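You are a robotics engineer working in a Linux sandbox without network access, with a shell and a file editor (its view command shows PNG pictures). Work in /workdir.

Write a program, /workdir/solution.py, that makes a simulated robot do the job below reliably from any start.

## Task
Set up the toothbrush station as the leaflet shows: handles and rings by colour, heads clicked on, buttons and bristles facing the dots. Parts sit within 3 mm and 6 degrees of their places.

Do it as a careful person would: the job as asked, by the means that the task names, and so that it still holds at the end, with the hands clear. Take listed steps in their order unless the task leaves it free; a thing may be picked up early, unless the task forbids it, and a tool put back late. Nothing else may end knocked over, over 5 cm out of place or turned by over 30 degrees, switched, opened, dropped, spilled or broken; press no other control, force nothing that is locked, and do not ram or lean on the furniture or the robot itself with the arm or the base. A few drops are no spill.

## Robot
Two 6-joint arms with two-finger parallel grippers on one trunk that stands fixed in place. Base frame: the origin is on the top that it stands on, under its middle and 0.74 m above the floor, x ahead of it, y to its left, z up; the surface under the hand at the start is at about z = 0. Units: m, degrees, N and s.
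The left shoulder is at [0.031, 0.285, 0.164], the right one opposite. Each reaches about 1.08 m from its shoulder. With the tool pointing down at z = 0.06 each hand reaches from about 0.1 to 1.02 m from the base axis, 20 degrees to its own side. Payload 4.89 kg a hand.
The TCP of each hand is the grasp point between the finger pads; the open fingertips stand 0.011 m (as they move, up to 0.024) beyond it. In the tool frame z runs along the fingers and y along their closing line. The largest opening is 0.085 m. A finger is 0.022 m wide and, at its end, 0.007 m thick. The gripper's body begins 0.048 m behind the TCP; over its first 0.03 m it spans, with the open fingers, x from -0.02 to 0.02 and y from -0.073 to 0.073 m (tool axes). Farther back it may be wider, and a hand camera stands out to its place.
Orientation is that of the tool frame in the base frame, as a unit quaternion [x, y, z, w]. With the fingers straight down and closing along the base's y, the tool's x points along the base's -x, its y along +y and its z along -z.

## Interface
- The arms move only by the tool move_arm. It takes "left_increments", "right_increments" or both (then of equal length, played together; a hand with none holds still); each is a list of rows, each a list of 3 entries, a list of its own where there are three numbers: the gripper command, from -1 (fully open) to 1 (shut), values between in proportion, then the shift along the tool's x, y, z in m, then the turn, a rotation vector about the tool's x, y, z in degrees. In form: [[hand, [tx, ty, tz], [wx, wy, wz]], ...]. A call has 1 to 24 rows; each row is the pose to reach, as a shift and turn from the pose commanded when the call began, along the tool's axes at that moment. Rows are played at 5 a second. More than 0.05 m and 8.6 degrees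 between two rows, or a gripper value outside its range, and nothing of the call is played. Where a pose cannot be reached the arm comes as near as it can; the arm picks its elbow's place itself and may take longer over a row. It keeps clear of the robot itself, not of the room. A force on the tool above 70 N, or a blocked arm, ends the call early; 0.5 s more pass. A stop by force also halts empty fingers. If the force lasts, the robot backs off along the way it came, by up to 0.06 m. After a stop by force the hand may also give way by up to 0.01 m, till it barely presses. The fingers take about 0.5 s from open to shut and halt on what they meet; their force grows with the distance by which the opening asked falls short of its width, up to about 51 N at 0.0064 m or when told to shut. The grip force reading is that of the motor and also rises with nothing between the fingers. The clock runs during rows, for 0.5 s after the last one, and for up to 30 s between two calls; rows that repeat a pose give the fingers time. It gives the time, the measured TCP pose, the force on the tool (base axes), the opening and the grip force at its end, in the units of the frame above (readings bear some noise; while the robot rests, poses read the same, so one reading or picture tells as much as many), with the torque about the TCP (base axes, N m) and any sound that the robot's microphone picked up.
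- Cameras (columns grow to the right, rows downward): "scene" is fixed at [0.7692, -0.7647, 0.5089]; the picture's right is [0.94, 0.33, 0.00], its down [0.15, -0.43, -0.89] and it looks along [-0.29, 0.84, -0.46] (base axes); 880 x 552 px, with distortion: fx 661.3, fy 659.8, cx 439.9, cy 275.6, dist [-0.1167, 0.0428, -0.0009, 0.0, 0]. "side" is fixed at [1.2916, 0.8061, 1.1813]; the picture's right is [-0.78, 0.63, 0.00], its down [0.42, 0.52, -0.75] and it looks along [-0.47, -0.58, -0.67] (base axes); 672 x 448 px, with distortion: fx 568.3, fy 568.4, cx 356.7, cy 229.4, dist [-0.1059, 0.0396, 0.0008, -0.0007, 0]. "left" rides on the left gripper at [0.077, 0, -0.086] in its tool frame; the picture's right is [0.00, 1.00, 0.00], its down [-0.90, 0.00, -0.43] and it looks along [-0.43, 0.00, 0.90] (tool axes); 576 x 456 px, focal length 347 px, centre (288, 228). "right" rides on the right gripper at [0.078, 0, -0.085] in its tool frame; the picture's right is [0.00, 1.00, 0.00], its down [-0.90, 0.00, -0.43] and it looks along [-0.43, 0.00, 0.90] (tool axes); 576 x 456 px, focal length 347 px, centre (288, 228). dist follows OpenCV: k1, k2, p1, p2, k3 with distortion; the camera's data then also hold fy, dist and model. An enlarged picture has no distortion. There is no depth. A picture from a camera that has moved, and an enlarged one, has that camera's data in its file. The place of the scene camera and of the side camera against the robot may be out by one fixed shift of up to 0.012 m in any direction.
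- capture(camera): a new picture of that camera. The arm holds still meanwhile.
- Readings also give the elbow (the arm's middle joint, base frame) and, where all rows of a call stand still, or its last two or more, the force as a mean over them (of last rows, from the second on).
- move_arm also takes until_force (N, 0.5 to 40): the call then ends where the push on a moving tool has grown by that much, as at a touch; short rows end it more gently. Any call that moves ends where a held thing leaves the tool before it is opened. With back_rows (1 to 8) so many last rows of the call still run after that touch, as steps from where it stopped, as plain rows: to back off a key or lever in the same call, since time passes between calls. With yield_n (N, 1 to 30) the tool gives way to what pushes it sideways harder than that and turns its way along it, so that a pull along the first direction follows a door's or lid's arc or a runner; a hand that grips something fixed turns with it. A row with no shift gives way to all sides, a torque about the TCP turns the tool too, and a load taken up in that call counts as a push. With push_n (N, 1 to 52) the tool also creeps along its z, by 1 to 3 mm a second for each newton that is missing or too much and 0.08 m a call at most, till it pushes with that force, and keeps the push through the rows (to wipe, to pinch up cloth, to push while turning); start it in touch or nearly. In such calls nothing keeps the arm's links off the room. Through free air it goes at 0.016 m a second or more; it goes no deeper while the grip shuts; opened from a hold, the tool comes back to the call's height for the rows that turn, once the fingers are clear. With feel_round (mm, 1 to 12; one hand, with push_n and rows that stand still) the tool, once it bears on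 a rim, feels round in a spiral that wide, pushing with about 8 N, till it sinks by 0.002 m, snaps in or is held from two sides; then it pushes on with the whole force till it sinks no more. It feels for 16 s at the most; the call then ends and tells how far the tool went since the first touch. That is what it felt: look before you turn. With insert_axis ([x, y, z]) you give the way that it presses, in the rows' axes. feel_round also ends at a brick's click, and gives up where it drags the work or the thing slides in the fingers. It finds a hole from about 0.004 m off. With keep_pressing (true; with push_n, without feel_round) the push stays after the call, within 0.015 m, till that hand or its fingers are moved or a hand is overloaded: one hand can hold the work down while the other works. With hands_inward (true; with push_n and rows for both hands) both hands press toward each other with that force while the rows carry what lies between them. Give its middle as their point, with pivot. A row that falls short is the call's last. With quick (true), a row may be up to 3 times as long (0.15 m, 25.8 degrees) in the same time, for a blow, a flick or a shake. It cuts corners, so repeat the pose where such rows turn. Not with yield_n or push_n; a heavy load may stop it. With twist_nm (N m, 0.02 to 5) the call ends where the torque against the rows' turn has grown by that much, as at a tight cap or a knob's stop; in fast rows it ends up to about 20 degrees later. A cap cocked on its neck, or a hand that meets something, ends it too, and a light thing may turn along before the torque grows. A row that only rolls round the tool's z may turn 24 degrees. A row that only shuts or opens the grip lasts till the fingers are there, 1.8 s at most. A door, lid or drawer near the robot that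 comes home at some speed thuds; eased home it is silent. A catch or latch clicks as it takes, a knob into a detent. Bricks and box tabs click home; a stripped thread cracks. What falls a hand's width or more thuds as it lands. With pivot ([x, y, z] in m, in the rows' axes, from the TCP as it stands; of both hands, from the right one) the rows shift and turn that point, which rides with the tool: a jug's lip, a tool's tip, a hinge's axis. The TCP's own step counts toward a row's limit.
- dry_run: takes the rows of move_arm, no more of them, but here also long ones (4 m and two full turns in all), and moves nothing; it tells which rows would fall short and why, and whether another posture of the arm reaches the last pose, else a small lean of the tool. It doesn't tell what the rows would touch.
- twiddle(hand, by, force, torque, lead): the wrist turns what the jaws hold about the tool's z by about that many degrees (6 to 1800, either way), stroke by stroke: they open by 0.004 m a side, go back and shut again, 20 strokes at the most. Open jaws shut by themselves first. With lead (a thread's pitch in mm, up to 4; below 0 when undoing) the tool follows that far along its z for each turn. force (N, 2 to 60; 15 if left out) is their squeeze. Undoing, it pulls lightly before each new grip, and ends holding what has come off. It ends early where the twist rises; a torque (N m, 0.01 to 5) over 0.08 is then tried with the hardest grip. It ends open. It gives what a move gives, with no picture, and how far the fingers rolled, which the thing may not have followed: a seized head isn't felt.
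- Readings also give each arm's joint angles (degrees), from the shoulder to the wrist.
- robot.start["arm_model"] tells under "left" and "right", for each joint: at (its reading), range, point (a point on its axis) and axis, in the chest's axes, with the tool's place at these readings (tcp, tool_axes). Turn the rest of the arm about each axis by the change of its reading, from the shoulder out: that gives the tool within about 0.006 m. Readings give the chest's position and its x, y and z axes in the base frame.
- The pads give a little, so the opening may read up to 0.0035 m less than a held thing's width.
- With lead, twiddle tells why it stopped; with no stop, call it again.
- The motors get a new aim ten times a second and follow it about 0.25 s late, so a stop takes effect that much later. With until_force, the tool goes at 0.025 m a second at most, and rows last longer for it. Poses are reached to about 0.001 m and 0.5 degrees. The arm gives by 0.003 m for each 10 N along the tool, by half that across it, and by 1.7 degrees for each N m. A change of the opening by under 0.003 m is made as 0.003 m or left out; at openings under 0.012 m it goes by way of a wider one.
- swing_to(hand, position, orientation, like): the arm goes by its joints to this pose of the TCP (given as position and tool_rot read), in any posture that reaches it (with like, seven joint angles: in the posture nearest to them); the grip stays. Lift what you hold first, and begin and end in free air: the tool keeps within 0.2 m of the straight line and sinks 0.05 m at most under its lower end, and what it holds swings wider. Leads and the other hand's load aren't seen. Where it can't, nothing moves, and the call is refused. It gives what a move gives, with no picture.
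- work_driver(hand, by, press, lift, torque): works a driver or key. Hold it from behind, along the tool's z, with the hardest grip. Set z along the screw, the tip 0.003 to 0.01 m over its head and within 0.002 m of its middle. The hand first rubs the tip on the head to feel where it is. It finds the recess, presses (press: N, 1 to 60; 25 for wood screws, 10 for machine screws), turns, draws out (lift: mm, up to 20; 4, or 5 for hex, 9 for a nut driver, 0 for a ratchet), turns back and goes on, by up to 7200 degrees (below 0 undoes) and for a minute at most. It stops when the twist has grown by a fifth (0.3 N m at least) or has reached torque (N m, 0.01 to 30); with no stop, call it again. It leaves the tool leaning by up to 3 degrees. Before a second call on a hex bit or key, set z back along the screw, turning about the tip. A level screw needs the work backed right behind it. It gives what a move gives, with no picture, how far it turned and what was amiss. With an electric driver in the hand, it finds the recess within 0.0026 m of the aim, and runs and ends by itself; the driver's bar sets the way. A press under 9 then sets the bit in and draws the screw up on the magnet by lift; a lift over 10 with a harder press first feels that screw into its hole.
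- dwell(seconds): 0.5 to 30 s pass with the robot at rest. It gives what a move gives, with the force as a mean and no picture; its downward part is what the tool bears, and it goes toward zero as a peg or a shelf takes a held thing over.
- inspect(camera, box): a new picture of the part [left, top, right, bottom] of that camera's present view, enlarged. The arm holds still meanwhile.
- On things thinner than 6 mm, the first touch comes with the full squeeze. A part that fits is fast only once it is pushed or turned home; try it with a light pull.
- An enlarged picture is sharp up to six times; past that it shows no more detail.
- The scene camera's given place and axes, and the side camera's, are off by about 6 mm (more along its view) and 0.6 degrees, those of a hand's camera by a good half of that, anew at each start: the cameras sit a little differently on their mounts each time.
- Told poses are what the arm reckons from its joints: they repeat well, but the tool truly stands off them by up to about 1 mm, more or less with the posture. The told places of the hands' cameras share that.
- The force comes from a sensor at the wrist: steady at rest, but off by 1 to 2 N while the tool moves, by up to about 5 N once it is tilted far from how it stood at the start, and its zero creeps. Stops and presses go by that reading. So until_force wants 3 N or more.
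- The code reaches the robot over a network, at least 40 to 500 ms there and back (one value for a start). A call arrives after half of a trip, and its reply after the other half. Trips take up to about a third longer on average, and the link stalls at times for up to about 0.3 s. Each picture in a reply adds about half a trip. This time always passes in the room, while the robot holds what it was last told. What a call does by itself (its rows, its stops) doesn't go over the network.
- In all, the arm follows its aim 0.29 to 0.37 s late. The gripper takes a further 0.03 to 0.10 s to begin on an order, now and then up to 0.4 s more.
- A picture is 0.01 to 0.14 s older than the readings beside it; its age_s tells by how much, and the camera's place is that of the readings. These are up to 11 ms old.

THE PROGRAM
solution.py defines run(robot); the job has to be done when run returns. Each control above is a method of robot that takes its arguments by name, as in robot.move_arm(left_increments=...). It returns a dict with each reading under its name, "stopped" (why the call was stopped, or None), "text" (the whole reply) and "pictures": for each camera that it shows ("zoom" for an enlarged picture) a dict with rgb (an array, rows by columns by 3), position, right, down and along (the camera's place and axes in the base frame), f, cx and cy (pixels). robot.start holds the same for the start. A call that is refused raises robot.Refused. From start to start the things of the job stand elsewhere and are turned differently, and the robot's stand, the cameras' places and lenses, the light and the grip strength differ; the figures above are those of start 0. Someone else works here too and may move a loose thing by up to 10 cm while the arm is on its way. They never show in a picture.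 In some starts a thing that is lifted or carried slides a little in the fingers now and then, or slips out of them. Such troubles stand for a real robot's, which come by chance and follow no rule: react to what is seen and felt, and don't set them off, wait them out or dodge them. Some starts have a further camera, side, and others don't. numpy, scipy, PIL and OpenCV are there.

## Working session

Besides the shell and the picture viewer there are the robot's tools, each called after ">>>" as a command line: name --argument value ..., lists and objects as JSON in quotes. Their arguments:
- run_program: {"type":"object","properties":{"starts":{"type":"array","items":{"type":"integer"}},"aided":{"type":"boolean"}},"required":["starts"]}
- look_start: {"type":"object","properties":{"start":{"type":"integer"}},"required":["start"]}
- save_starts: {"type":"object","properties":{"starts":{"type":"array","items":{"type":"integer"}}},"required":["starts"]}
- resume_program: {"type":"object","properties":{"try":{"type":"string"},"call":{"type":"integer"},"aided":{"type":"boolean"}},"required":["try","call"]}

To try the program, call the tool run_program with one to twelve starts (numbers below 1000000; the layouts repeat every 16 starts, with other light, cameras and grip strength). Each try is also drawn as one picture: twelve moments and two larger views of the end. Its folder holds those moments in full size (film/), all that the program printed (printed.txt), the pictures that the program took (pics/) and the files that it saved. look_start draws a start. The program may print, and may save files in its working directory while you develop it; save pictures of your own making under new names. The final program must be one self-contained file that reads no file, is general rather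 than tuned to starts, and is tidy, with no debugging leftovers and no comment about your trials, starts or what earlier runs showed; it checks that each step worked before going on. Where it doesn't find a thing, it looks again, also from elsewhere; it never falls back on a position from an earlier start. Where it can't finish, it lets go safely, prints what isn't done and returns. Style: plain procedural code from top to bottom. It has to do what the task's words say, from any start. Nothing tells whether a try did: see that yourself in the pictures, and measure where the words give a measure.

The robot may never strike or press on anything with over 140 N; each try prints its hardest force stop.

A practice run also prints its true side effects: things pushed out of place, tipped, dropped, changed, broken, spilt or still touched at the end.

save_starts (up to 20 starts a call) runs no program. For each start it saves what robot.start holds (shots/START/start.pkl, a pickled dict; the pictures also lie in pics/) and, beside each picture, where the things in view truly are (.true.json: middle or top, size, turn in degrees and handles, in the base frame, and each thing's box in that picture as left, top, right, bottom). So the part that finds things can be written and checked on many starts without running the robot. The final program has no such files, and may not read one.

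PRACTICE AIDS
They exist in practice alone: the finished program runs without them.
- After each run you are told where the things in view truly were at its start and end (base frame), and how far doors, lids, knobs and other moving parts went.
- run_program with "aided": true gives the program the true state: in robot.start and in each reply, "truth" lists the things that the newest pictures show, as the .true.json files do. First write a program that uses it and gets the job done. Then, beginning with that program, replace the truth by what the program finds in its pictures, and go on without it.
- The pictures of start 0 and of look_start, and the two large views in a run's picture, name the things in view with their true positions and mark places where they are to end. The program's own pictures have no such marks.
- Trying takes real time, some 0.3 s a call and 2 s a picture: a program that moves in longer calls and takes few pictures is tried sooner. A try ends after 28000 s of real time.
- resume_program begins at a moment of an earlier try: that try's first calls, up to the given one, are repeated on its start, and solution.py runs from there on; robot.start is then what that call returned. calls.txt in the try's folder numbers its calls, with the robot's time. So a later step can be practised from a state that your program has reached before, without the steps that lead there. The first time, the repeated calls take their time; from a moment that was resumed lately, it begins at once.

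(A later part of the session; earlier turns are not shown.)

>>> run_program --starts '[20002,21013,22024,23039,24048,25057,26067,27078,28089,29098,30108,31118]'

```text
start 20002: the program ran to its end; ended at 887 s after 409 calls; force stops 0; side effects: none; picture: runs/028_start20002/film.png
truly, at the start (base frame, m): charging stand middle [0.525, -0.128, 0.025], turned 90.0 degrees; toothbrush handle middle [0.53, -0.418, 0.084], turned 115.0 degrees; marker ring middle [0.38, -0.157, 0.018], turned 90.0 degrees; toothbrush handle middle [0.42, -0.418, 0.084], turned 50.0 degrees; marker ring middle [0.38, -0.045, 0.018], turned 90.0 degrees; toothbrush handle middle [0.53, -0.343, 0.084], turned 90.0 degrees; marker ring middle [0.38, -0.213, 0.018], turned 90.0 degrees; toothbrush handle middle [0.42, -0.343, 0.084], turned 145.0 degrees; marker ring middle [0.38, -0.101, 0.018], turned 90.0 degrees; brush head middle [0.547, 0.072, 0.047], turned 90.0 degrees; brush head middle [0.547, 0.147, 0.047], turned 90.0 degrees; brush head middle [0.447, 0.072, 0.047], turned 90.0 degrees; brush head middle [0.447, 0.147, 0.047], turned 90.0 degrees; blue work board middle [0.495, -0.128, 0.01], turned 90.0 degrees; peg middle [0.425, 0.4, 0.008], turned 80.0 degrees
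truly, at the end (base frame, m): charging stand middle [0.525, -0.128, 0.025], turned 90.0 degrees; toothbrush handle middle [0.521, -0.218, 0.1], turned 89.0 degrees; marker ring middle [0.521, -0.219, 0.153], turned 90.0 degrees; toothbrush handle middle [0.52, -0.159, 0.1], turned 90.0 degrees; marker ring middle [0.521, -0.159, 0.153], turned 90.0 degrees; toothbrush handle middle [0.521, -0.098, 0.1], turned 89.0 degrees; marker ring middle [0.521, -0.099, 0.153], turned 90.0 degrees; toothbrush handle middle [0.521, -0.038, 0.1], turned 89.0 degrees; marker ring middle [0.521, -0.039, 0.153], turned 90.0 degrees; brush head middle [0.523, -0.098, 0.196], turned 91.0 degrees; brush head middle [0.522, -0.218, 0.196], turned 91.0 degrees; brush head middle [0.523, -0.038, 0.196], turned 91.0 degrees; brush head middle [0.522, -0.159, 0.196], turned 91.0 degrees; blue work board middle [0.495, -0.128, 0.01], turned 90.0 degrees; peg middle [0.425, 0.4, 0.008], turned 80.0 degrees; peg tray middle [0.31, 0.41, 0.015], turned 90.0 degrees
The station is set up.

start 21013: the program ran to its end; ended at 856 s after 456 calls; force stops 0; side effects: none; picture: runs/028_start21013/film.png
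truly, at the start (base frame, m): charging stand middle [0.542, -0.086, 0.025], turned 91.0 degrees; toothbrush handle middle [0.55, -0.375, 0.084], turned 116.0 degrees; marker ring middle [0.397, -0.116, 0.018], turned 91.0 degrees; toothbrush handle middle [0.44, -0.377, 0.084], turned 51.0 degrees; marker ring middle [0.396, -0.004, 0.018], turned 91.0 degrees; toothbrush handle middle [0.549, -0.3, 0.084], turned 91.0 degrees; marker ring middle [0.398, -0.172, 0.018], turned 91.0 degrees; toothbrush handle middle [0.439, -0.302, 0.084], turned 146.0 degrees; marker ring middle [0.396, -0.06, 0.018], turned 91.0 degrees; brush head middle [0.561, 0.115, 0.047], turned 91.0 degrees; brush head middle [0.561, 0.19, 0.047], turned 91.0 degrees; brush head middle [0.461, 0.114, 0.047], turned 91.0 degrees; brush head middle [0.461, 0.189, 0.047], turned 91.0 degrees; blue work board middle [0.512, -0.086, 0.01], turned 91.0 degrees; leaflet middle [0.202, -0.104, 0.133], turned 90.0 degrees; peg middle [0.425, 0.4, 0.008], turned 80.0 degrees
truly, at the end (base frame, m): charging stand middle [0.542, -0.085, 0.025], turned 91.0 degrees; toothbrush handle middle [0.537, -0.176, 0.1], turned 91.0 degrees; marker ring middle [0.538, -0.176, 0.153], turned 91.0 degrees; toothbrush handle middle [0.538, -0.116, 0.1], turned 91.0 degrees; marker ring middle [0.538, -0.117, 0.153], turned 90.0 degrees; toothbrush handle middle [0.537, -0.056, 0.1], turned 91.0 degrees; marker ring middle [0.537, -0.056, 0.153], turned 91.0 degrees; toothbrush handle middle [0.536, 0.005, 0.1], turned 92.0 degrees; marker ring middle [0.536, 0.006, 0.153], turned 91.0 degrees; brush head middle [0.539, -0.056, 0.196], turned 91.0 degrees; brush head middle [0.54, -0.116, 0.196], turned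 91.0 degrees; brush head middle [0.538, 0.005, 0.196], turned 91.0 degrees; brush head middle [0.539, -0.176, 0.196], turned 91.0 degrees; blue work board middle [0.512, -0.086, 0.01], turned 91.0 degrees; peg middle [0.425, 0.4, 0.008], turned 80.0 degrees; peg tray middle [0.31, 0.41, 0.015], turned 90.0 degrees
The head of the pink brush: it slipped out of the fingers.
The station is set up.

start 22024: the program ran to its end; ended at 824 s after 406 calls; force stops 0; side effects: none; picture: runs/028_start22024/film.png
truly, at the start (base frame, m): charging stand middle [0.544, -0.112, 0.025], turned 93.0 degrees; toothbrush handle middle [0.562, -0.402, 0.084], turned 118.0 degrees; marker ring middle [0.4, -0.148, 0.018], turned 93.0 degrees; toothbrush handle middle [0.452, -0.407, 0.084], turned 53.0 degrees; marker ring middle [0.395, -0.036, 0.018], turned 93.0 degrees; toothbrush handle middle [0.558, -0.327, 0.084], turned 93.0 degrees; marker ring middle [0.403, -0.204, 0.018], turned 93.0 degrees; toothbrush handle middle [0.449, -0.332, 0.084], turned 148.0 degrees; marker ring middle [0.398, -0.092, 0.018], turned 93.0 degrees; brush head middle [0.557, 0.088, 0.047], turned 93.0 degrees; brush head middle [0.553, 0.163, 0.047], turned 93.0 degrees; brush head middle [0.457, 0.084, 0.047], turned 93.0 degrees; brush head middle [0.454, 0.159, 0.047], turned 93.0 degrees; blue work board middle [0.514, -0.114, 0.01], turned 93.0 degrees; peg middle [0.425, 0.4, 0.008], turned 80.0 degrees; leaflet middle [0.219, -0.149, 0.133], turned 91.0 degrees
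truly, at the end (base frame, m): charging stand middle [0.544, -0.112, 0.025], turned 93.0 degrees; toothbrush handle middle [0.542, -0.203, 0.1], turned 94.0 degrees; marker ring middle [0.542, -0.203, 0.153], turned 92.0 degrees; toothbrush handle middle [0.541, -0.144, 0.1], turned 93.0 degrees; marker ring middle [0.541, -0.143, 0.153], turned 91.0 degrees; toothbrush handle middle [0.538, -0.082, 0.1], turned 92.0 degrees; marker ring middle [0.538, -0.082, 0.153], turned 93.0 degrees; toothbrush handle middle [0.536, -0.023, 0.1], turned 93.0 degrees; marker ring middle [0.535, -0.023, 0.153], turned 93.0 degrees; brush head middle [0.54, -0.082, 0.197], turned 93.0 degrees; brush head middle [0.544, -0.203, 0.196], turned 93.0 degrees; brush head middle [0.538, -0.023, 0.196], turned 93.0 degrees; brush head middle [0.543, -0.143, 0.196], turned 92.0 degrees; blue work board middle [0.514, -0.114, 0.01], turned 93.0 degrees; peg middle [0.425, 0.4, 0.008], turned 80.0 degrees; peg tray middle [0.31, 0.41, 0.015], turned 90.0 degrees
The station is set up.

start 23039: the program ran to its end; ended at 828 s after 411 calls; force stops 0; side effects: none; picture: runs/028_start23039/film.png
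truly, at the start (base frame, m): charging stand middle [0.542, -0.106, 0.025], turned 91.0 degrees; toothbrush handle middle [0.55, -0.396, 0.084], turned 116.0 degrees; marker ring middle [0.397, -0.137, 0.018], turned 91.0 degrees; toothbrush handle middle [0.44, -0.397, 0.084], turned 51.0 degrees; marker ring middle [0.396, -0.025, 0.018], turned 91.0 degrees; toothbrush handle middle [0.549, -0.321, 0.084], turned 91.0 degrees; marker ring middle [0.398, -0.193, 0.018], turned 91.0 degrees; toothbrush handle middle [0.439, -0.322, 0.084], turned 146.0 degrees; marker ring middle [0.397, -0.081, 0.018], turned 91.0 degrees; brush head middle [0.562, 0.094, 0.047], turned 91.0 degrees; brush head middle [0.561, 0.169, 0.047], turned 91.0 degrees; brush head middle [0.462, 0.093, 0.047], turned 91.0 degrees; brush head middle [0.461, 0.168, 0.047], turned 91.0 degrees; blue work board middle [0.512, -0.106, 0.01], turned 91.0 degrees; leaflet middle [0.215, -0.072, 0.133], turned 89.0 degrees; blue pyjama top middle [0.291, -0.592, 0.036], its own corners (two of the hem, then the upper outer ends) [[0.296, -0.671, 0.005], [0.286, -0.599, 0.005], [0.389, -0.543, 0.005], [0.214, -0.647, 0.005]], the middle of its top edge [0.312, -0.508, 0.009], 20% lying open
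truly, at the end (base frame, m): charging stand middle [0.542, -0.106, 0.025], turned 91.0 degrees; toothbrush handle middle [0.538, -0.195, 0.1], turned 91.0 degrees; marker ring middle [0.539, -0.195, 0.153], turned 75.0 degrees; toothbrush handle middle [0.537, -0.137, 0.1], turned 92.0 degrees; marker ring middle [0.537, -0.137, 0.153], turned 91.0 degrees; toothbrush handle middle [0.537, -0.076, 0.1], turned 91.0 degrees; marker ring middle [0.537, -0.076, 0.153], turned 90.0 degrees; toothbrush handle middle [0.537, -0.016, 0.1], turned 91.0 degrees; marker ring middle [0.537, -0.016, 0.153], turned 91.0 degrees; brush head middle [0.539, -0.076, 0.196], turned 91.0 degrees; brush head middle [0.54, -0.195, 0.196], turned 90.0 degrees; brush head middle [0.539, -0.016, 0.196], turned 90.0 degrees; brush head middle [0.539, -0.137, 0.196], turned 91.0 degrees; blue work board middle [0.512, -0.106, 0.01], turned 91.0 degrees; peg middle [0.425, 0.4, 0.008], turned 80.0 degrees; peg tray middle [0.31, 0.41, 0.015], turned 90.0 degrees
The station is set up.

start 24048: the program ran to its end; ended at 876 s after 405 calls; force stops 0; side effects: none; picture: runs/028_start24048/film.png
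truly, at the start (base frame, m): charging stand middle [0.54, -0.076, 0.025], turned 93.0 degrees; toothbrush handle middle [0.56, -0.365, 0.084], turned 118.0 degrees; marker ring middle [0.397, -0.112, 0.018], turned 93.0 degrees; toothbrush handle middle [0.451, -0.371, 0.084], turned 53.0 degrees; marker ring middle [0.391, -0.001, 0.018], turned 93.0 degrees; toothbrush handle middle [0.556, -0.29, 0.084], turned 93.0 degrees; marker ring middle [0.4, -0.168, 0.018], turned 93.0 degrees; toothbrush handle middle [0.447, -0.296, 0.084], turned 148.0 degrees; marker ring middle [0.394, -0.056, 0.018], turned 93.0 degrees; brush head middle [0.551, 0.125, 0.047], turned 93.0 degrees; brush head middle [0.548, 0.2, 0.047], turned 93.0 degrees; brush head middle [0.452, 0.12, 0.047], turned 93.0 degrees; brush head middle [0.448, 0.195, 0.047], turned 93.0 degrees; blue work board middle [0.51, -0.077, 0.01], turned 93.0 degrees; peg middle [0.425, 0.4, 0.008], turned 80.0 degrees; leaflet middle [0.207, -0.097, 0.133], turned 88.0 degrees
truly, at the end (base frame, m): charging stand middle [0.54, -0.076, 0.025], turned 93.0 degrees; toothbrush handle middle [0.54, -0.166, 0.1], turned 94.0 degrees; marker ring middle [0.54, -0.165, 0.153], turned 93.0 degrees; toothbrush handle middle [0.536, -0.106, 0.1], turned 94.0 degrees; marker ring middle [0.536, -0.106, 0.153], turned 93.0 degrees; toothbrush handle middle [0.533, -0.047, 0.1], turned 93.0 degrees; marker ring middle [0.533, -0.047, 0.153], turned 93.0 degrees; toothbrush handle middle [0.53, 0.013, 0.1], turned 93.0 degrees; marker ring middle [0.53, 0.013, 0.153], turned 93.0 degrees; brush head middle [0.535, -0.047, 0.196], turned 92.0 degrees; brush head middle [0.542, -0.166, 0.196], turned 93.0 degrees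; brush head middle [0.532, 0.013, 0.196], turned 93.0 degrees; brush head middle [0.538, -0.106, 0.196], turned 93.0 degrees; blue work board middle [0.51, -0.077, 0.01], turned 93.0 degrees; peg middle [0.425, 0.4, 0.008], turned 80.0 degrees; peg tray middle [0.31, 0.41, 0.015], turned 90.0 degrees
The station is set up.

start 25057: the program ran to its end; ended at 717 s after 393 calls; force stops 0; side effects: none; picture: runs/028_start25057/film.png
truly, at the start (base frame, m): charging stand middle [0.536, -0.113, 0.025], turned 90.0 degrees; toothbrush handle middle [0.54, -0.403, 0.084], turned 115.0 degrees; marker ring middle [0.391, -0.142, 0.018], turned 90.0 degrees; toothbrush handle middle [0.43, -0.403, 0.084], turned 50.0 degrees; marker ring middle [0.391, -0.03, 0.018], turned 90.0 degrees; toothbrush handle middle [0.54, -0.328, 0.084], turned 90.0 degrees; marker ring middle [0.391, -0.198, 0.018], turned 90.0 degrees; toothbrush handle middle [0.43, -0.328, 0.084], turned 145.0 degrees; marker ring middle [0.391, -0.086, 0.018], turned 90.0 degrees; brush head middle [0.559, 0.087, 0.047], turned 90.0 degrees; brush head middle [0.559, 0.162, 0.047], turned 90.0 degrees; brush head middle [0.459, 0.087, 0.047], turned 90.0 degrees; brush head middle [0.459, 0.162, 0.047], turned 90.0 degrees; leaflet middle [0.208, -0.156, 0.133], turned 92.0 degrees; blue work board middle [0.506, -0.113, 0.01], turned 90.0 degrees; blue pyjama top middle [0.291, -0.592, 0.036], its own corners (two of the hem, then the upper outer ends) [[0.296, -0.671, 0.005], [0.286, -0.599, 0.005], [0.389, -0.543, 0.005], [0.214, -0.647, 0.005]], the middle of its top edge [0.312, -0.508, 0.009], 20% lying open
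truly, at the end (base frame, m): charging stand middle [0.536, -0.113, 0.025], turned 90.0 degrees; toothbrush handle middle [0.532, -0.204, 0.1], turned 89.0 degrees; marker ring middle [0.531, -0.204, 0.153], turned 90.0 degrees; toothbrush handle middle [0.531, -0.143, 0.1], turned 90.0 degrees; marker ring middle [0.531, -0.143, 0.153], turned 90.0 degrees; toothbrush handle middle [0.532, -0.084, 0.1], turned 90.0 degrees; marker ring middle [0.532, -0.083, 0.153], turned 90.0 degrees; toothbrush handle middle [0.532, -0.024, 0.1], turned 90.0 degrees; marker ring middle [0.533, -0.024, 0.153], turned 90.0 degrees; brush head middle [0.534, -0.024, 0.196], turned 90.0 degrees; brush head middle [0.533, -0.143, 0.196], turned 90.0 degrees; brush head middle [0.534, -0.084, 0.196], turned 90.0 degrees; brush head middle [0.533, -0.204, 0.196], turned 90.0 degrees; blue work board middle [0.506, -0.113, 0.01], turned 90.0 degrees; peg middle [0.425, 0.4, 0.008], turned 80.0 degrees; peg tray middle [0.31, 0.41, 0.015], turned 90.0 degrees
The station is set up.

start 26067: the program ran to its end; ended at 708 s after 399 calls; force stops 0; side effects: none; picture: runs/028_start26067/film.png
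truly, at the start (base frame, m): charging stand middle [0.537, -0.121, 0.025], turned 91.0 degrees; toothbrush handle middle [0.546, -0.411, 0.084], turned 116.0 degrees; marker ring middle [0.393, -0.152, 0.018], turned 91.0 degrees; toothbrush handle middle [0.436, -0.412, 0.084], turned 51.0 degrees; marker ring middle [0.391, -0.04, 0.018], turned 91.0 degrees; toothbrush handle middle [0.545, -0.336, 0.084], turned 91.0 degrees; marker ring middle [0.393, -0.208, 0.018], turned 91.0 degrees; toothbrush handle middle [0.435, -0.337, 0.084], turned 146.0 degrees; marker ring middle [0.392, -0.096, 0.018], turned 91.0 degrees; brush head middle [0.556, 0.079, 0.047], turned 91.0 degrees; brush head middle [0.555, 0.154, 0.047], turned 91.0 degrees; brush head middle [0.456, 0.078, 0.047], turned 91.0 degrees; brush head middle [0.455, 0.153, 0.047], turned 91.0 degrees; blue work board middle [0.507, -0.121, 0.01], turned 91.0 degrees; leaflet middle [0.201, -0.061, 0.133], turned 95.0 degrees; peg middle [0.425, 0.4, 0.008], turned 80.0 degrees
truly, at the end (base frame, m): charging stand middle [0.537, -0.121, 0.025], turned 91.0 degrees; toothbrush handle middle [0.534, -0.21, 0.1], turned 91.0 degrees; marker ring middle [0.534, -0.21, 0.153], turned 91.0 degrees; toothbrush handle middle [0.532, -0.151, 0.1], turned 92.0 degrees; marker ring middle [0.532, -0.151, 0.153], turned 91.0 degrees; toothbrush handle middle [0.532, -0.091, 0.1], turned 90.0 degrees; marker ring middle [0.532, -0.091, 0.153], turned 91.0 degrees; toothbrush handle middle [0.531, -0.03, 0.1], turned 90.0 degrees; marker ring middle [0.531, -0.03, 0.153], turned 91.0 degrees; brush head middle [0.534, -0.091, 0.196], turned 90.0 degrees; brush head middle [0.536, -0.21, 0.196], turned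 91.0 degrees; brush head middle [0.533, -0.03, 0.196], turned 91.0 degrees; brush head middle [0.534, -0.151, 0.196], turned 91.0 degrees; blue work board middle [0.507, -0.121, 0.01], turned 91.0 degrees; peg middle [0.425, 0.4, 0.008], turned 80.0 degrees; peg tray middle [0.31, 0.41, 0.015], turned 90.0 degrees
The station is set up.

start 27078: the program ran to its end; ended at 784 s after 407 calls; force stops 0; side effects: none; picture: runs/028_start27078/film.png
truly, at the start (base frame, m): charging stand middle [0.535, -0.077, 0.025], turned 90.0 degrees; toothbrush handle middle [0.542, -0.367, 0.084], turned 115.0 degrees; marker ring middle [0.39, -0.107, 0.018], turned 90.0 degrees; toothbrush handle middle [0.432, -0.367, 0.084], turned 50.0 degrees; marker ring middle [0.39, 0.005, 0.018], turned 90.0 degrees; toothbrush handle middle [0.542, -0.292, 0.084], turned 90.0 degrees; marker ring middle [0.391, -0.163, 0.018], turned 90.0 degrees; toothbrush handle middle [0.432, -0.292, 0.084], turned 145.0 degrees; marker ring middle [0.39, -0.051, 0.018], turned 90.0 degrees; brush head middle [0.556, 0.123, 0.047], turned 90.0 degrees; brush head middle [0.556, 0.198, 0.047], turned 90.0 degrees; brush head middle [0.456, 0.123, 0.047], turned 90.0 degrees; brush head middle [0.456, 0.198, 0.047], turned 90.0 degrees; blue work board middle [0.505, -0.077, 0.01], turned 90.0 degrees; leaflet middle [0.203, -0.103, 0.133], turned 87.0 degrees; peg middle [0.425, 0.4, 0.008], turned 80.0 degrees
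truly, at the end (base frame, m): charging stand middle [0.536, -0.076, 0.025], turned 90.0 degrees; toothbrush handle middle [0.532, -0.166, 0.1], turned 90.0 degrees; marker ring middle [0.532, -0.167, 0.153], turned 90.0 degrees; toothbrush handle middle [0.531, -0.106, 0.1], turned 91.0 degrees; marker ring middle [0.531, -0.106, 0.153], turned 90.0 degrees; toothbrush handle middle [0.531, -0.046, 0.1], turned 90.0 degrees; marker ring middle [0.531, -0.047, 0.153], turned 90.0 degrees; toothbrush handle middle [0.531, 0.014, 0.1], turned 91.0 degrees; marker ring middle [0.531, 0.014, 0.153], turned 90.0 degrees; brush head middle [0.533, -0.046, 0.196], turned 91.0 degrees; brush head middle [0.533, -0.166, 0.196], turned 92.0 degrees; brush head middle [0.533, 0.014, 0.197], turned 91.0 degrees; brush head middle [0.533, -0.106, 0.196], turned 92.0 degrees; blue work board middle [0.505, -0.077, 0.01], turned 90.0 degrees; peg middle [0.425, 0.4, 0.008], turned 80.0 degrees; peg tray middle [0.31, 0.41, 0.015], turned 90.0 degrees
The station is set up.

start 28089: the program ran to its end; ended at 775 s after 412 calls; force stops 0; side effects: none; picture: runs/028_start28089/film.png
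truly, at the start (base frame, m): charging stand middle [0.522, -0.12, 0.025], turned 91.0 degrees; toothbrush handle middle [0.531, -0.41, 0.084], turned 116.0 degrees; marker ring middle [0.377, -0.151, 0.018], turned 91.0 degrees; toothbrush handle middle [0.421, -0.412, 0.084], turned 51.0 degrees; marker ring middle [0.375, -0.039, 0.018], turned 91.0 degrees; toothbrush handle middle [0.53, -0.335, 0.084], turned 91.0 degrees; marker ring middle [0.378, -0.207, 0.018], turned 91.0 degrees; toothbrush handle middle [0.42, -0.337, 0.084], turned 146.0 degrees; marker ring middle [0.376, -0.095, 0.018], turned 91.0 degrees; brush head middle [0.541, 0.08, 0.047], turned 91.0 degrees; brush head middle [0.54, 0.155, 0.047], turned 91.0 degrees; brush head middle [0.441, 0.079, 0.047], turned 91.0 degrees; brush head middle [0.44, 0.154, 0.047], turned 91.0 degrees; blue work board middle [0.492, -0.121, 0.01], turned 91.0 degrees; leaflet middle [0.202, -0.088, 0.133], turned 91.0 degrees; blue pyjama top middle [0.291, -0.592, 0.036], its own corners (two of the hem, then the upper outer ends) [[0.296, -0.671, 0.005], [0.286, -0.599, 0.005], [0.389, -0.543, 0.005], [0.214, -0.647, 0.005]], the middle of its top edge [0.312, -0.508, 0.009], 20% lying open
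truly, at the end (base frame, m): charging stand middle [0.522, -0.12, 0.025], turned 91.0 degrees; toothbrush handle middle [0.518, -0.21, 0.1], turned 91.0 degrees; marker ring middle [0.518, -0.21, 0.153], turned 91.0 degrees; toothbrush handle middle [0.517, -0.149, 0.1], turned 91.0 degrees; marker ring middle [0.517, -0.149, 0.153], turned 91.0 degrees; toothbrush handle middle [0.517, -0.09, 0.1], turned 91.0 degrees; marker ring middle [0.517, -0.09, 0.153], turned 91.0 degrees; toothbrush handle middle [0.516, -0.031, 0.1], turned 91.0 degrees; marker ring middle [0.516, -0.031, 0.153], turned 91.0 degrees; brush head middle [0.519, -0.09, 0.196], turned 91.0 degrees; brush head middle [0.52, -0.21, 0.196], turned 91.0 degrees; brush head middle [0.518, -0.031, 0.196], turned 91.0 degrees; brush head middle [0.519, -0.149, 0.196], turned 90.0 degrees; blue work board middle [0.492, -0.121, 0.01], turned 91.0 degrees; peg middle [0.425, 0.4, 0.008], turned 80.0 degrees; peg tray middle [0.31, 0.41, 0.015], turned 90.0 degrees
The station is set up.

start 29098: the program ran to its end; ended at 663 s after 404 calls; force stops 0; side effects: none; picture: runs/028_start29098/film.png
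truly, at the start (base frame, m): charging stand middle [0.539, -0.052, 0.025], turned 93.0 degrees; toothbrush handle middle [0.557, -0.342, 0.084], turned 118.0 degrees; marker ring middle [0.395, -0.088, 0.018], turned 93.0 degrees; toothbrush handle middle [0.447, -0.347, 0.084], turned 53.0 degrees; marker ring middle [0.39, 0.024, 0.018], turned 93.0 degrees; toothbrush handle middle [0.553, -0.267, 0.084], turned 93.0 degrees; marker ring middle [0.398, -0.144, 0.018], turned 93.0 degrees; toothbrush handle middle [0.444, -0.272, 0.084], turned 148.0 degrees; marker ring middle [0.392, -0.032, 0.018], turned 93.0 degrees; brush head middle [0.551, 0.149, 0.047], turned 93.0 degrees; brush head middle [0.548, 0.224, 0.047], turned 93.0 degrees; brush head middle [0.451, 0.144, 0.047], turned 93.0 degrees; brush head middle [0.448, 0.219, 0.047], turned 93.0 degrees; blue work board middle [0.509, -0.053, 0.01], turned 93.0 degrees; leaflet middle [0.204, -0.075, 0.133], turned 91.0 degrees; peg middle [0.425, 0.4, 0.008], turned 80.0 degrees
truly, at the end (base frame, m): charging stand middle [0.539, -0.052, 0.025], turned 93.0 degrees; toothbrush handle middle [0.538, -0.142, 0.1], turned 94.0 degrees; marker ring middle [0.538, -0.141, 0.153], turned 93.0 degrees; toothbrush handle middle [0.535, -0.083, 0.1], turned 93.0 degrees; marker ring middle [0.535, -0.084, 0.153], turned 93.0 degrees; toothbrush handle middle [0.533, -0.023, 0.1], turned 93.0 degrees; marker ring middle [0.533, -0.023, 0.153], turned 92.0 degrees; toothbrush handle middle [0.53, 0.037, 0.1], turned 93.0 degrees; marker ring middle [0.53, 0.037, 0.153], turned 93.0 degrees; brush head middle [0.535, -0.023, 0.196], turned 93.0 degrees; brush head middle [0.54, -0.142, 0.196], turned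 93.0 degrees; brush head middle [0.532, 0.037, 0.196], turned 94.0 degrees; brush head middle [0.537, -0.083, 0.196], turned 93.0 degrees; blue work board middle [0.509, -0.053, 0.01], turned 93.0 degrees; peg middle [0.425, 0.4, 0.008], turned 80.0 degrees; peg tray middle [0.31, 0.41, 0.015], turned 90.0 degrees
The station is set up.

start 30108: the program ran to its end; ended at 800 s after 454 calls; force stops 0; side effects: none; picture: runs/028_start30108/film.png
truly, at the start (base frame, m): charging stand middle [0.528, -0.102, 0.025], turned 89.0 degrees; toothbrush handle middle [0.527, -0.392, 0.084], turned 114.0 degrees; marker ring middle [0.383, -0.128, 0.018], turned 89.0 degrees; toothbrush handle middle [0.417, -0.39, 0.084], turned 49.0 degrees; marker ring middle [0.385, -0.016, 0.018], turned 89.0 degrees; toothbrush handle middle [0.529, -0.317, 0.084], turned 89.0 degrees; marker ring middle [0.382, -0.184, 0.018], turned 89.0 degrees; toothbrush handle middle [0.419, -0.315, 0.084], turned 144.0 degrees; marker ring middle [0.384, -0.072, 0.018], turned 89.0 degrees; brush head middle [0.554, 0.097, 0.047], turned 89.0 degrees; brush head middle [0.556, 0.172, 0.047], turned 89.0 degrees; brush head middle [0.455, 0.099, 0.047], turned 89.0 degrees; brush head middle [0.456, 0.174, 0.047], turned 89.0 degrees; blue work board middle [0.498, -0.102, 0.01], turned 89.0 degrees; peg middle [0.425, 0.4, 0.008], turned 80.0 degrees; blue pyjama top middle [0.291, -0.592, 0.036], its own corners (two of the hem, then the upper outer ends) [[0.296, -0.671, 0.005], [0.286, -0.599, 0.005], [0.389, -0.543, 0.005], [0.214, -0.647, 0.005]], the middle of its top edge [0.312, -0.508, 0.009], 20% lying open
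truly, at the end (base frame, m): charging stand middle [0.529, -0.102, 0.025], turned 89.0 degrees; toothbrush handle middle [0.522, -0.193, 0.1], turned 88.0 degrees; marker ring middle [0.522, -0.193, 0.153], turned 89.0 degrees; toothbrush handle middle [0.523, -0.132, 0.1], turned 90.0 degrees; marker ring middle [0.523, -0.132, 0.153], turned -149.0 degrees; toothbrush handle middle [0.525, -0.073, 0.1], turned 89.0 degrees; marker ring middle [0.525, -0.073, 0.153], turned 89.0 degrees; toothbrush handle middle [0.526, -0.012, 0.1], turned 89.0 degrees; marker ring middle [0.526, -0.012, 0.153], turned -37.0 degrees; brush head middle [0.528, -0.012, 0.196], turned 88.0 degrees; brush head middle [0.525, -0.132, 0.196], turned 89.0 degrees; brush head middle [0.527, -0.073, 0.196], turned 89.0 degrees; brush head middle [0.523, -0.193, 0.196], turned 88.0 degrees; blue work board middle [0.498, -0.102, 0.01], turned 89.0 degrees; peg middle [0.425, 0.4, 0.008], turned 80.0 degrees; peg tray middle [0.31, 0.41, 0.015], turned 90.0 degrees
The ring of the purple brush: it slipped out of the fingers.
The ring of the pink brush: it slipped out of the fingers.
The station is set up.

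start 31118: the program ran to its end; ended at 646 s after 379 calls; force stops 0; side effects: none; picture: runs/028_start31118/film.png
truly, at the start (base frame, m): charging stand middle [0.544, -0.083, 0.025], turned 91.0 degrees; toothbrush handle middle [0.552, -0.373, 0.084], turned 116.0 degrees; marker ring middle [0.399, -0.114, 0.018], turned 91.0 degrees; toothbrush handle middle [0.442, -0.375, 0.084], turned 51.0 degrees; marker ring middle [0.398, -0.002, 0.018], turned 91.0 degrees; toothbrush handle middle [0.551, -0.298, 0.084], turned 91.0 degrees; marker ring middle [0.4, -0.17, 0.018], turned 91.0 degrees; toothbrush handle middle [0.441, -0.3, 0.084], turned 146.0 degrees; marker ring middle [0.399, -0.058, 0.018], turned 91.0 degrees; brush head middle [0.564, 0.117, 0.047], turned 91.0 degrees; brush head middle [0.563, 0.192, 0.047], turned 91.0 degrees; brush head middle [0.464, 0.116, 0.047], turned 91.0 degrees; brush head middle [0.463, 0.191, 0.047], turned 91.0 degrees; blue work board middle [0.514, -0.084, 0.01], turned 91.0 degrees; leaflet middle [0.231, -0.119, 0.133], turned 89.0 degrees; blue pyjama top middle [0.291, -0.592, 0.036], its own corners (two of the hem, then the upper outer ends) [[0.296, -0.671, 0.005], [0.286, -0.599, 0.005], [0.389, -0.543, 0.005], [0.214, -0.647, 0.005]], the middle of its top edge [0.312, -0.508, 0.009], 20% lying open
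truly, at the end (base frame, m): charging stand middle [0.544, -0.083, 0.025], turned 91.0 degrees; toothbrush handle middle [0.541, -0.173, 0.1], turned 91.0 degrees; marker ring middle [0.541, -0.174, 0.153], turned 91.0 degrees; toothbrush handle middle [0.539, -0.112, 0.1], turned 91.0 degrees; marker ring middle [0.539, -0.112, 0.153], turned 91.0 degrees; toothbrush handle middle [0.54, -0.053, 0.1], turned 91.0 degrees; marker ring middle [0.54, -0.053, 0.153], turned 91.0 degrees; toothbrush handle middle [0.538, 0.008, 0.1], turned 91.0 degrees; marker ring middle [0.538, 0.008, 0.153], turned 91.0 degrees; brush head middle [0.542, -0.053, 0.196], turned 92.0 degrees; brush head middle [0.543, -0.173, 0.196], turned 91.0 degrees; brush head middle [0.54, 0.008, 0.196], turned 91.0 degrees; brush head middle [0.541, -0.112, 0.196], turned 91.0 degrees; blue work board middle [0.514, -0.084, 0.01], turned 91.0 degrees; peg middle [0.425, 0.4, 0.008], turned 80.0 degrees; peg tray middle [0.31, 0.41, 0.015], turned 90.0 degrees
The station is set up.
```

```bash
cd /workdir && md5sum solution.py && python -c "import ast;ast.parse(open('solution.py').read());print('ok')" && ls -d runs/028* && for d in runs/028*; do echo "== $d"; tail -n 5 $d/printed.txt; done; ls runs/028_start30108
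```

```text
14bf997aaa430bace1df215e06ccc7ee  solution.py
ok
runs/028_start20002
runs/028_start21013
runs/028_start22024
runs/028_start23039
runs/028_start24048
runs/028_start25057
runs/028_start26067
runs/028_start27078
runs/028_start28089
runs/028_start29098
runs/028_start30108
runs/028_start31118
== runs/028_start20002
The station is set up.
== runs/028_start21013
The head of the pink brush: it slipped out of the fingers.
The station is set up.
== runs/028_start22024
The station is set up.
== runs/028_start23039
The station is set up.
== runs/028_start24048
The station is set up.
== runs/028_start25057
The station is set up.
== runs/028_start26067
The station is set up.
== runs/028_start27078
The station is set up.
== runs/028_start28089
The station is set up.
== runs/028_start29098
The station is set up.
== runs/028_start30108
The ring of the purple brush: it slipped out of the fingers.
The ring of the pink brush: it slipped out of the fingers.
The station is set up.
== runs/028_start31118
The station is set up.
calls.txt
film
film.png
pics
printed.txt
solution.py
```

View /workdir/runs/028_start30108/film.png

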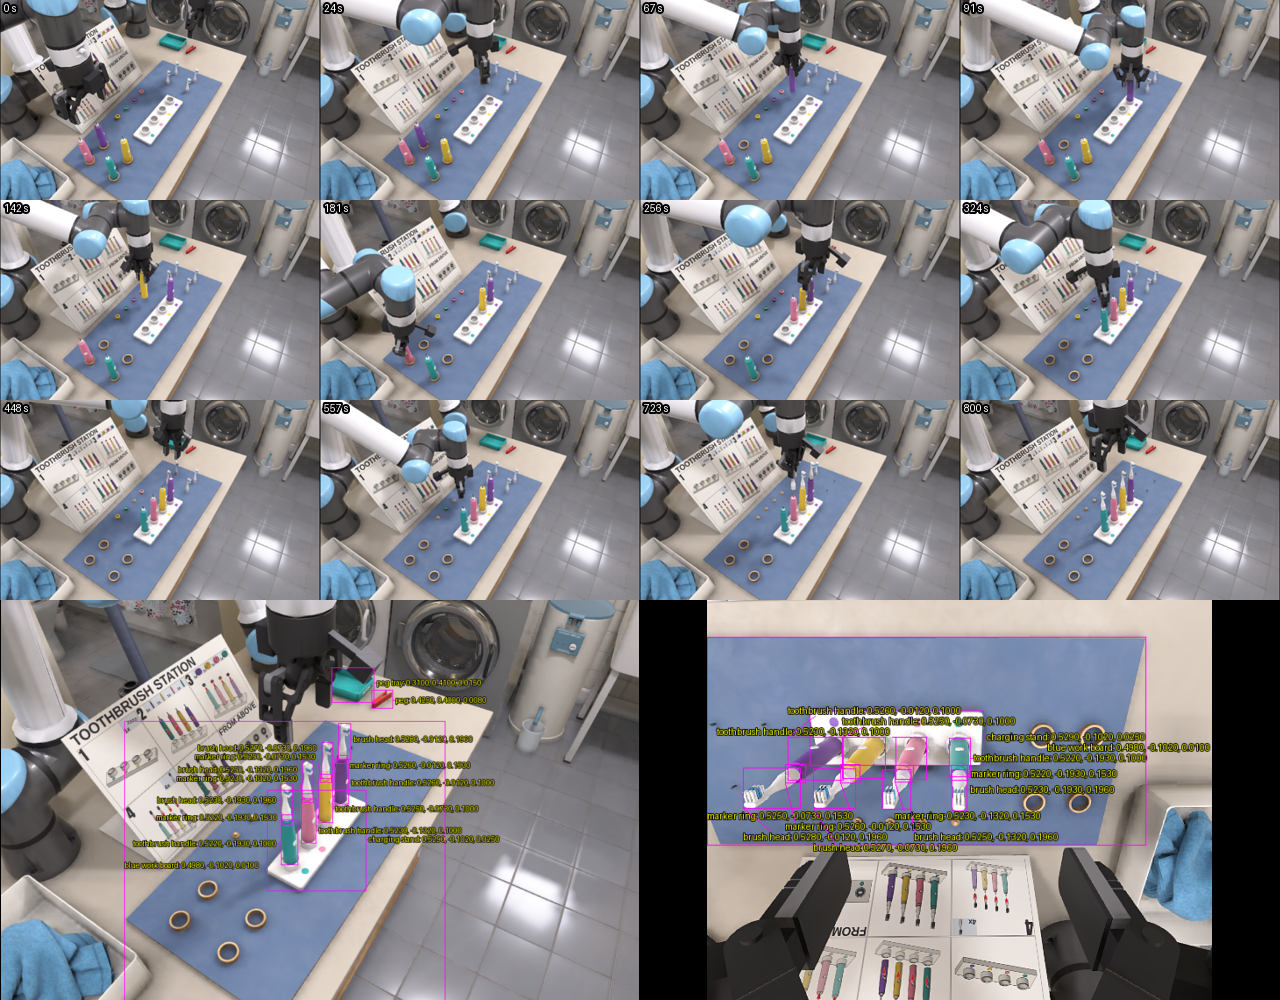

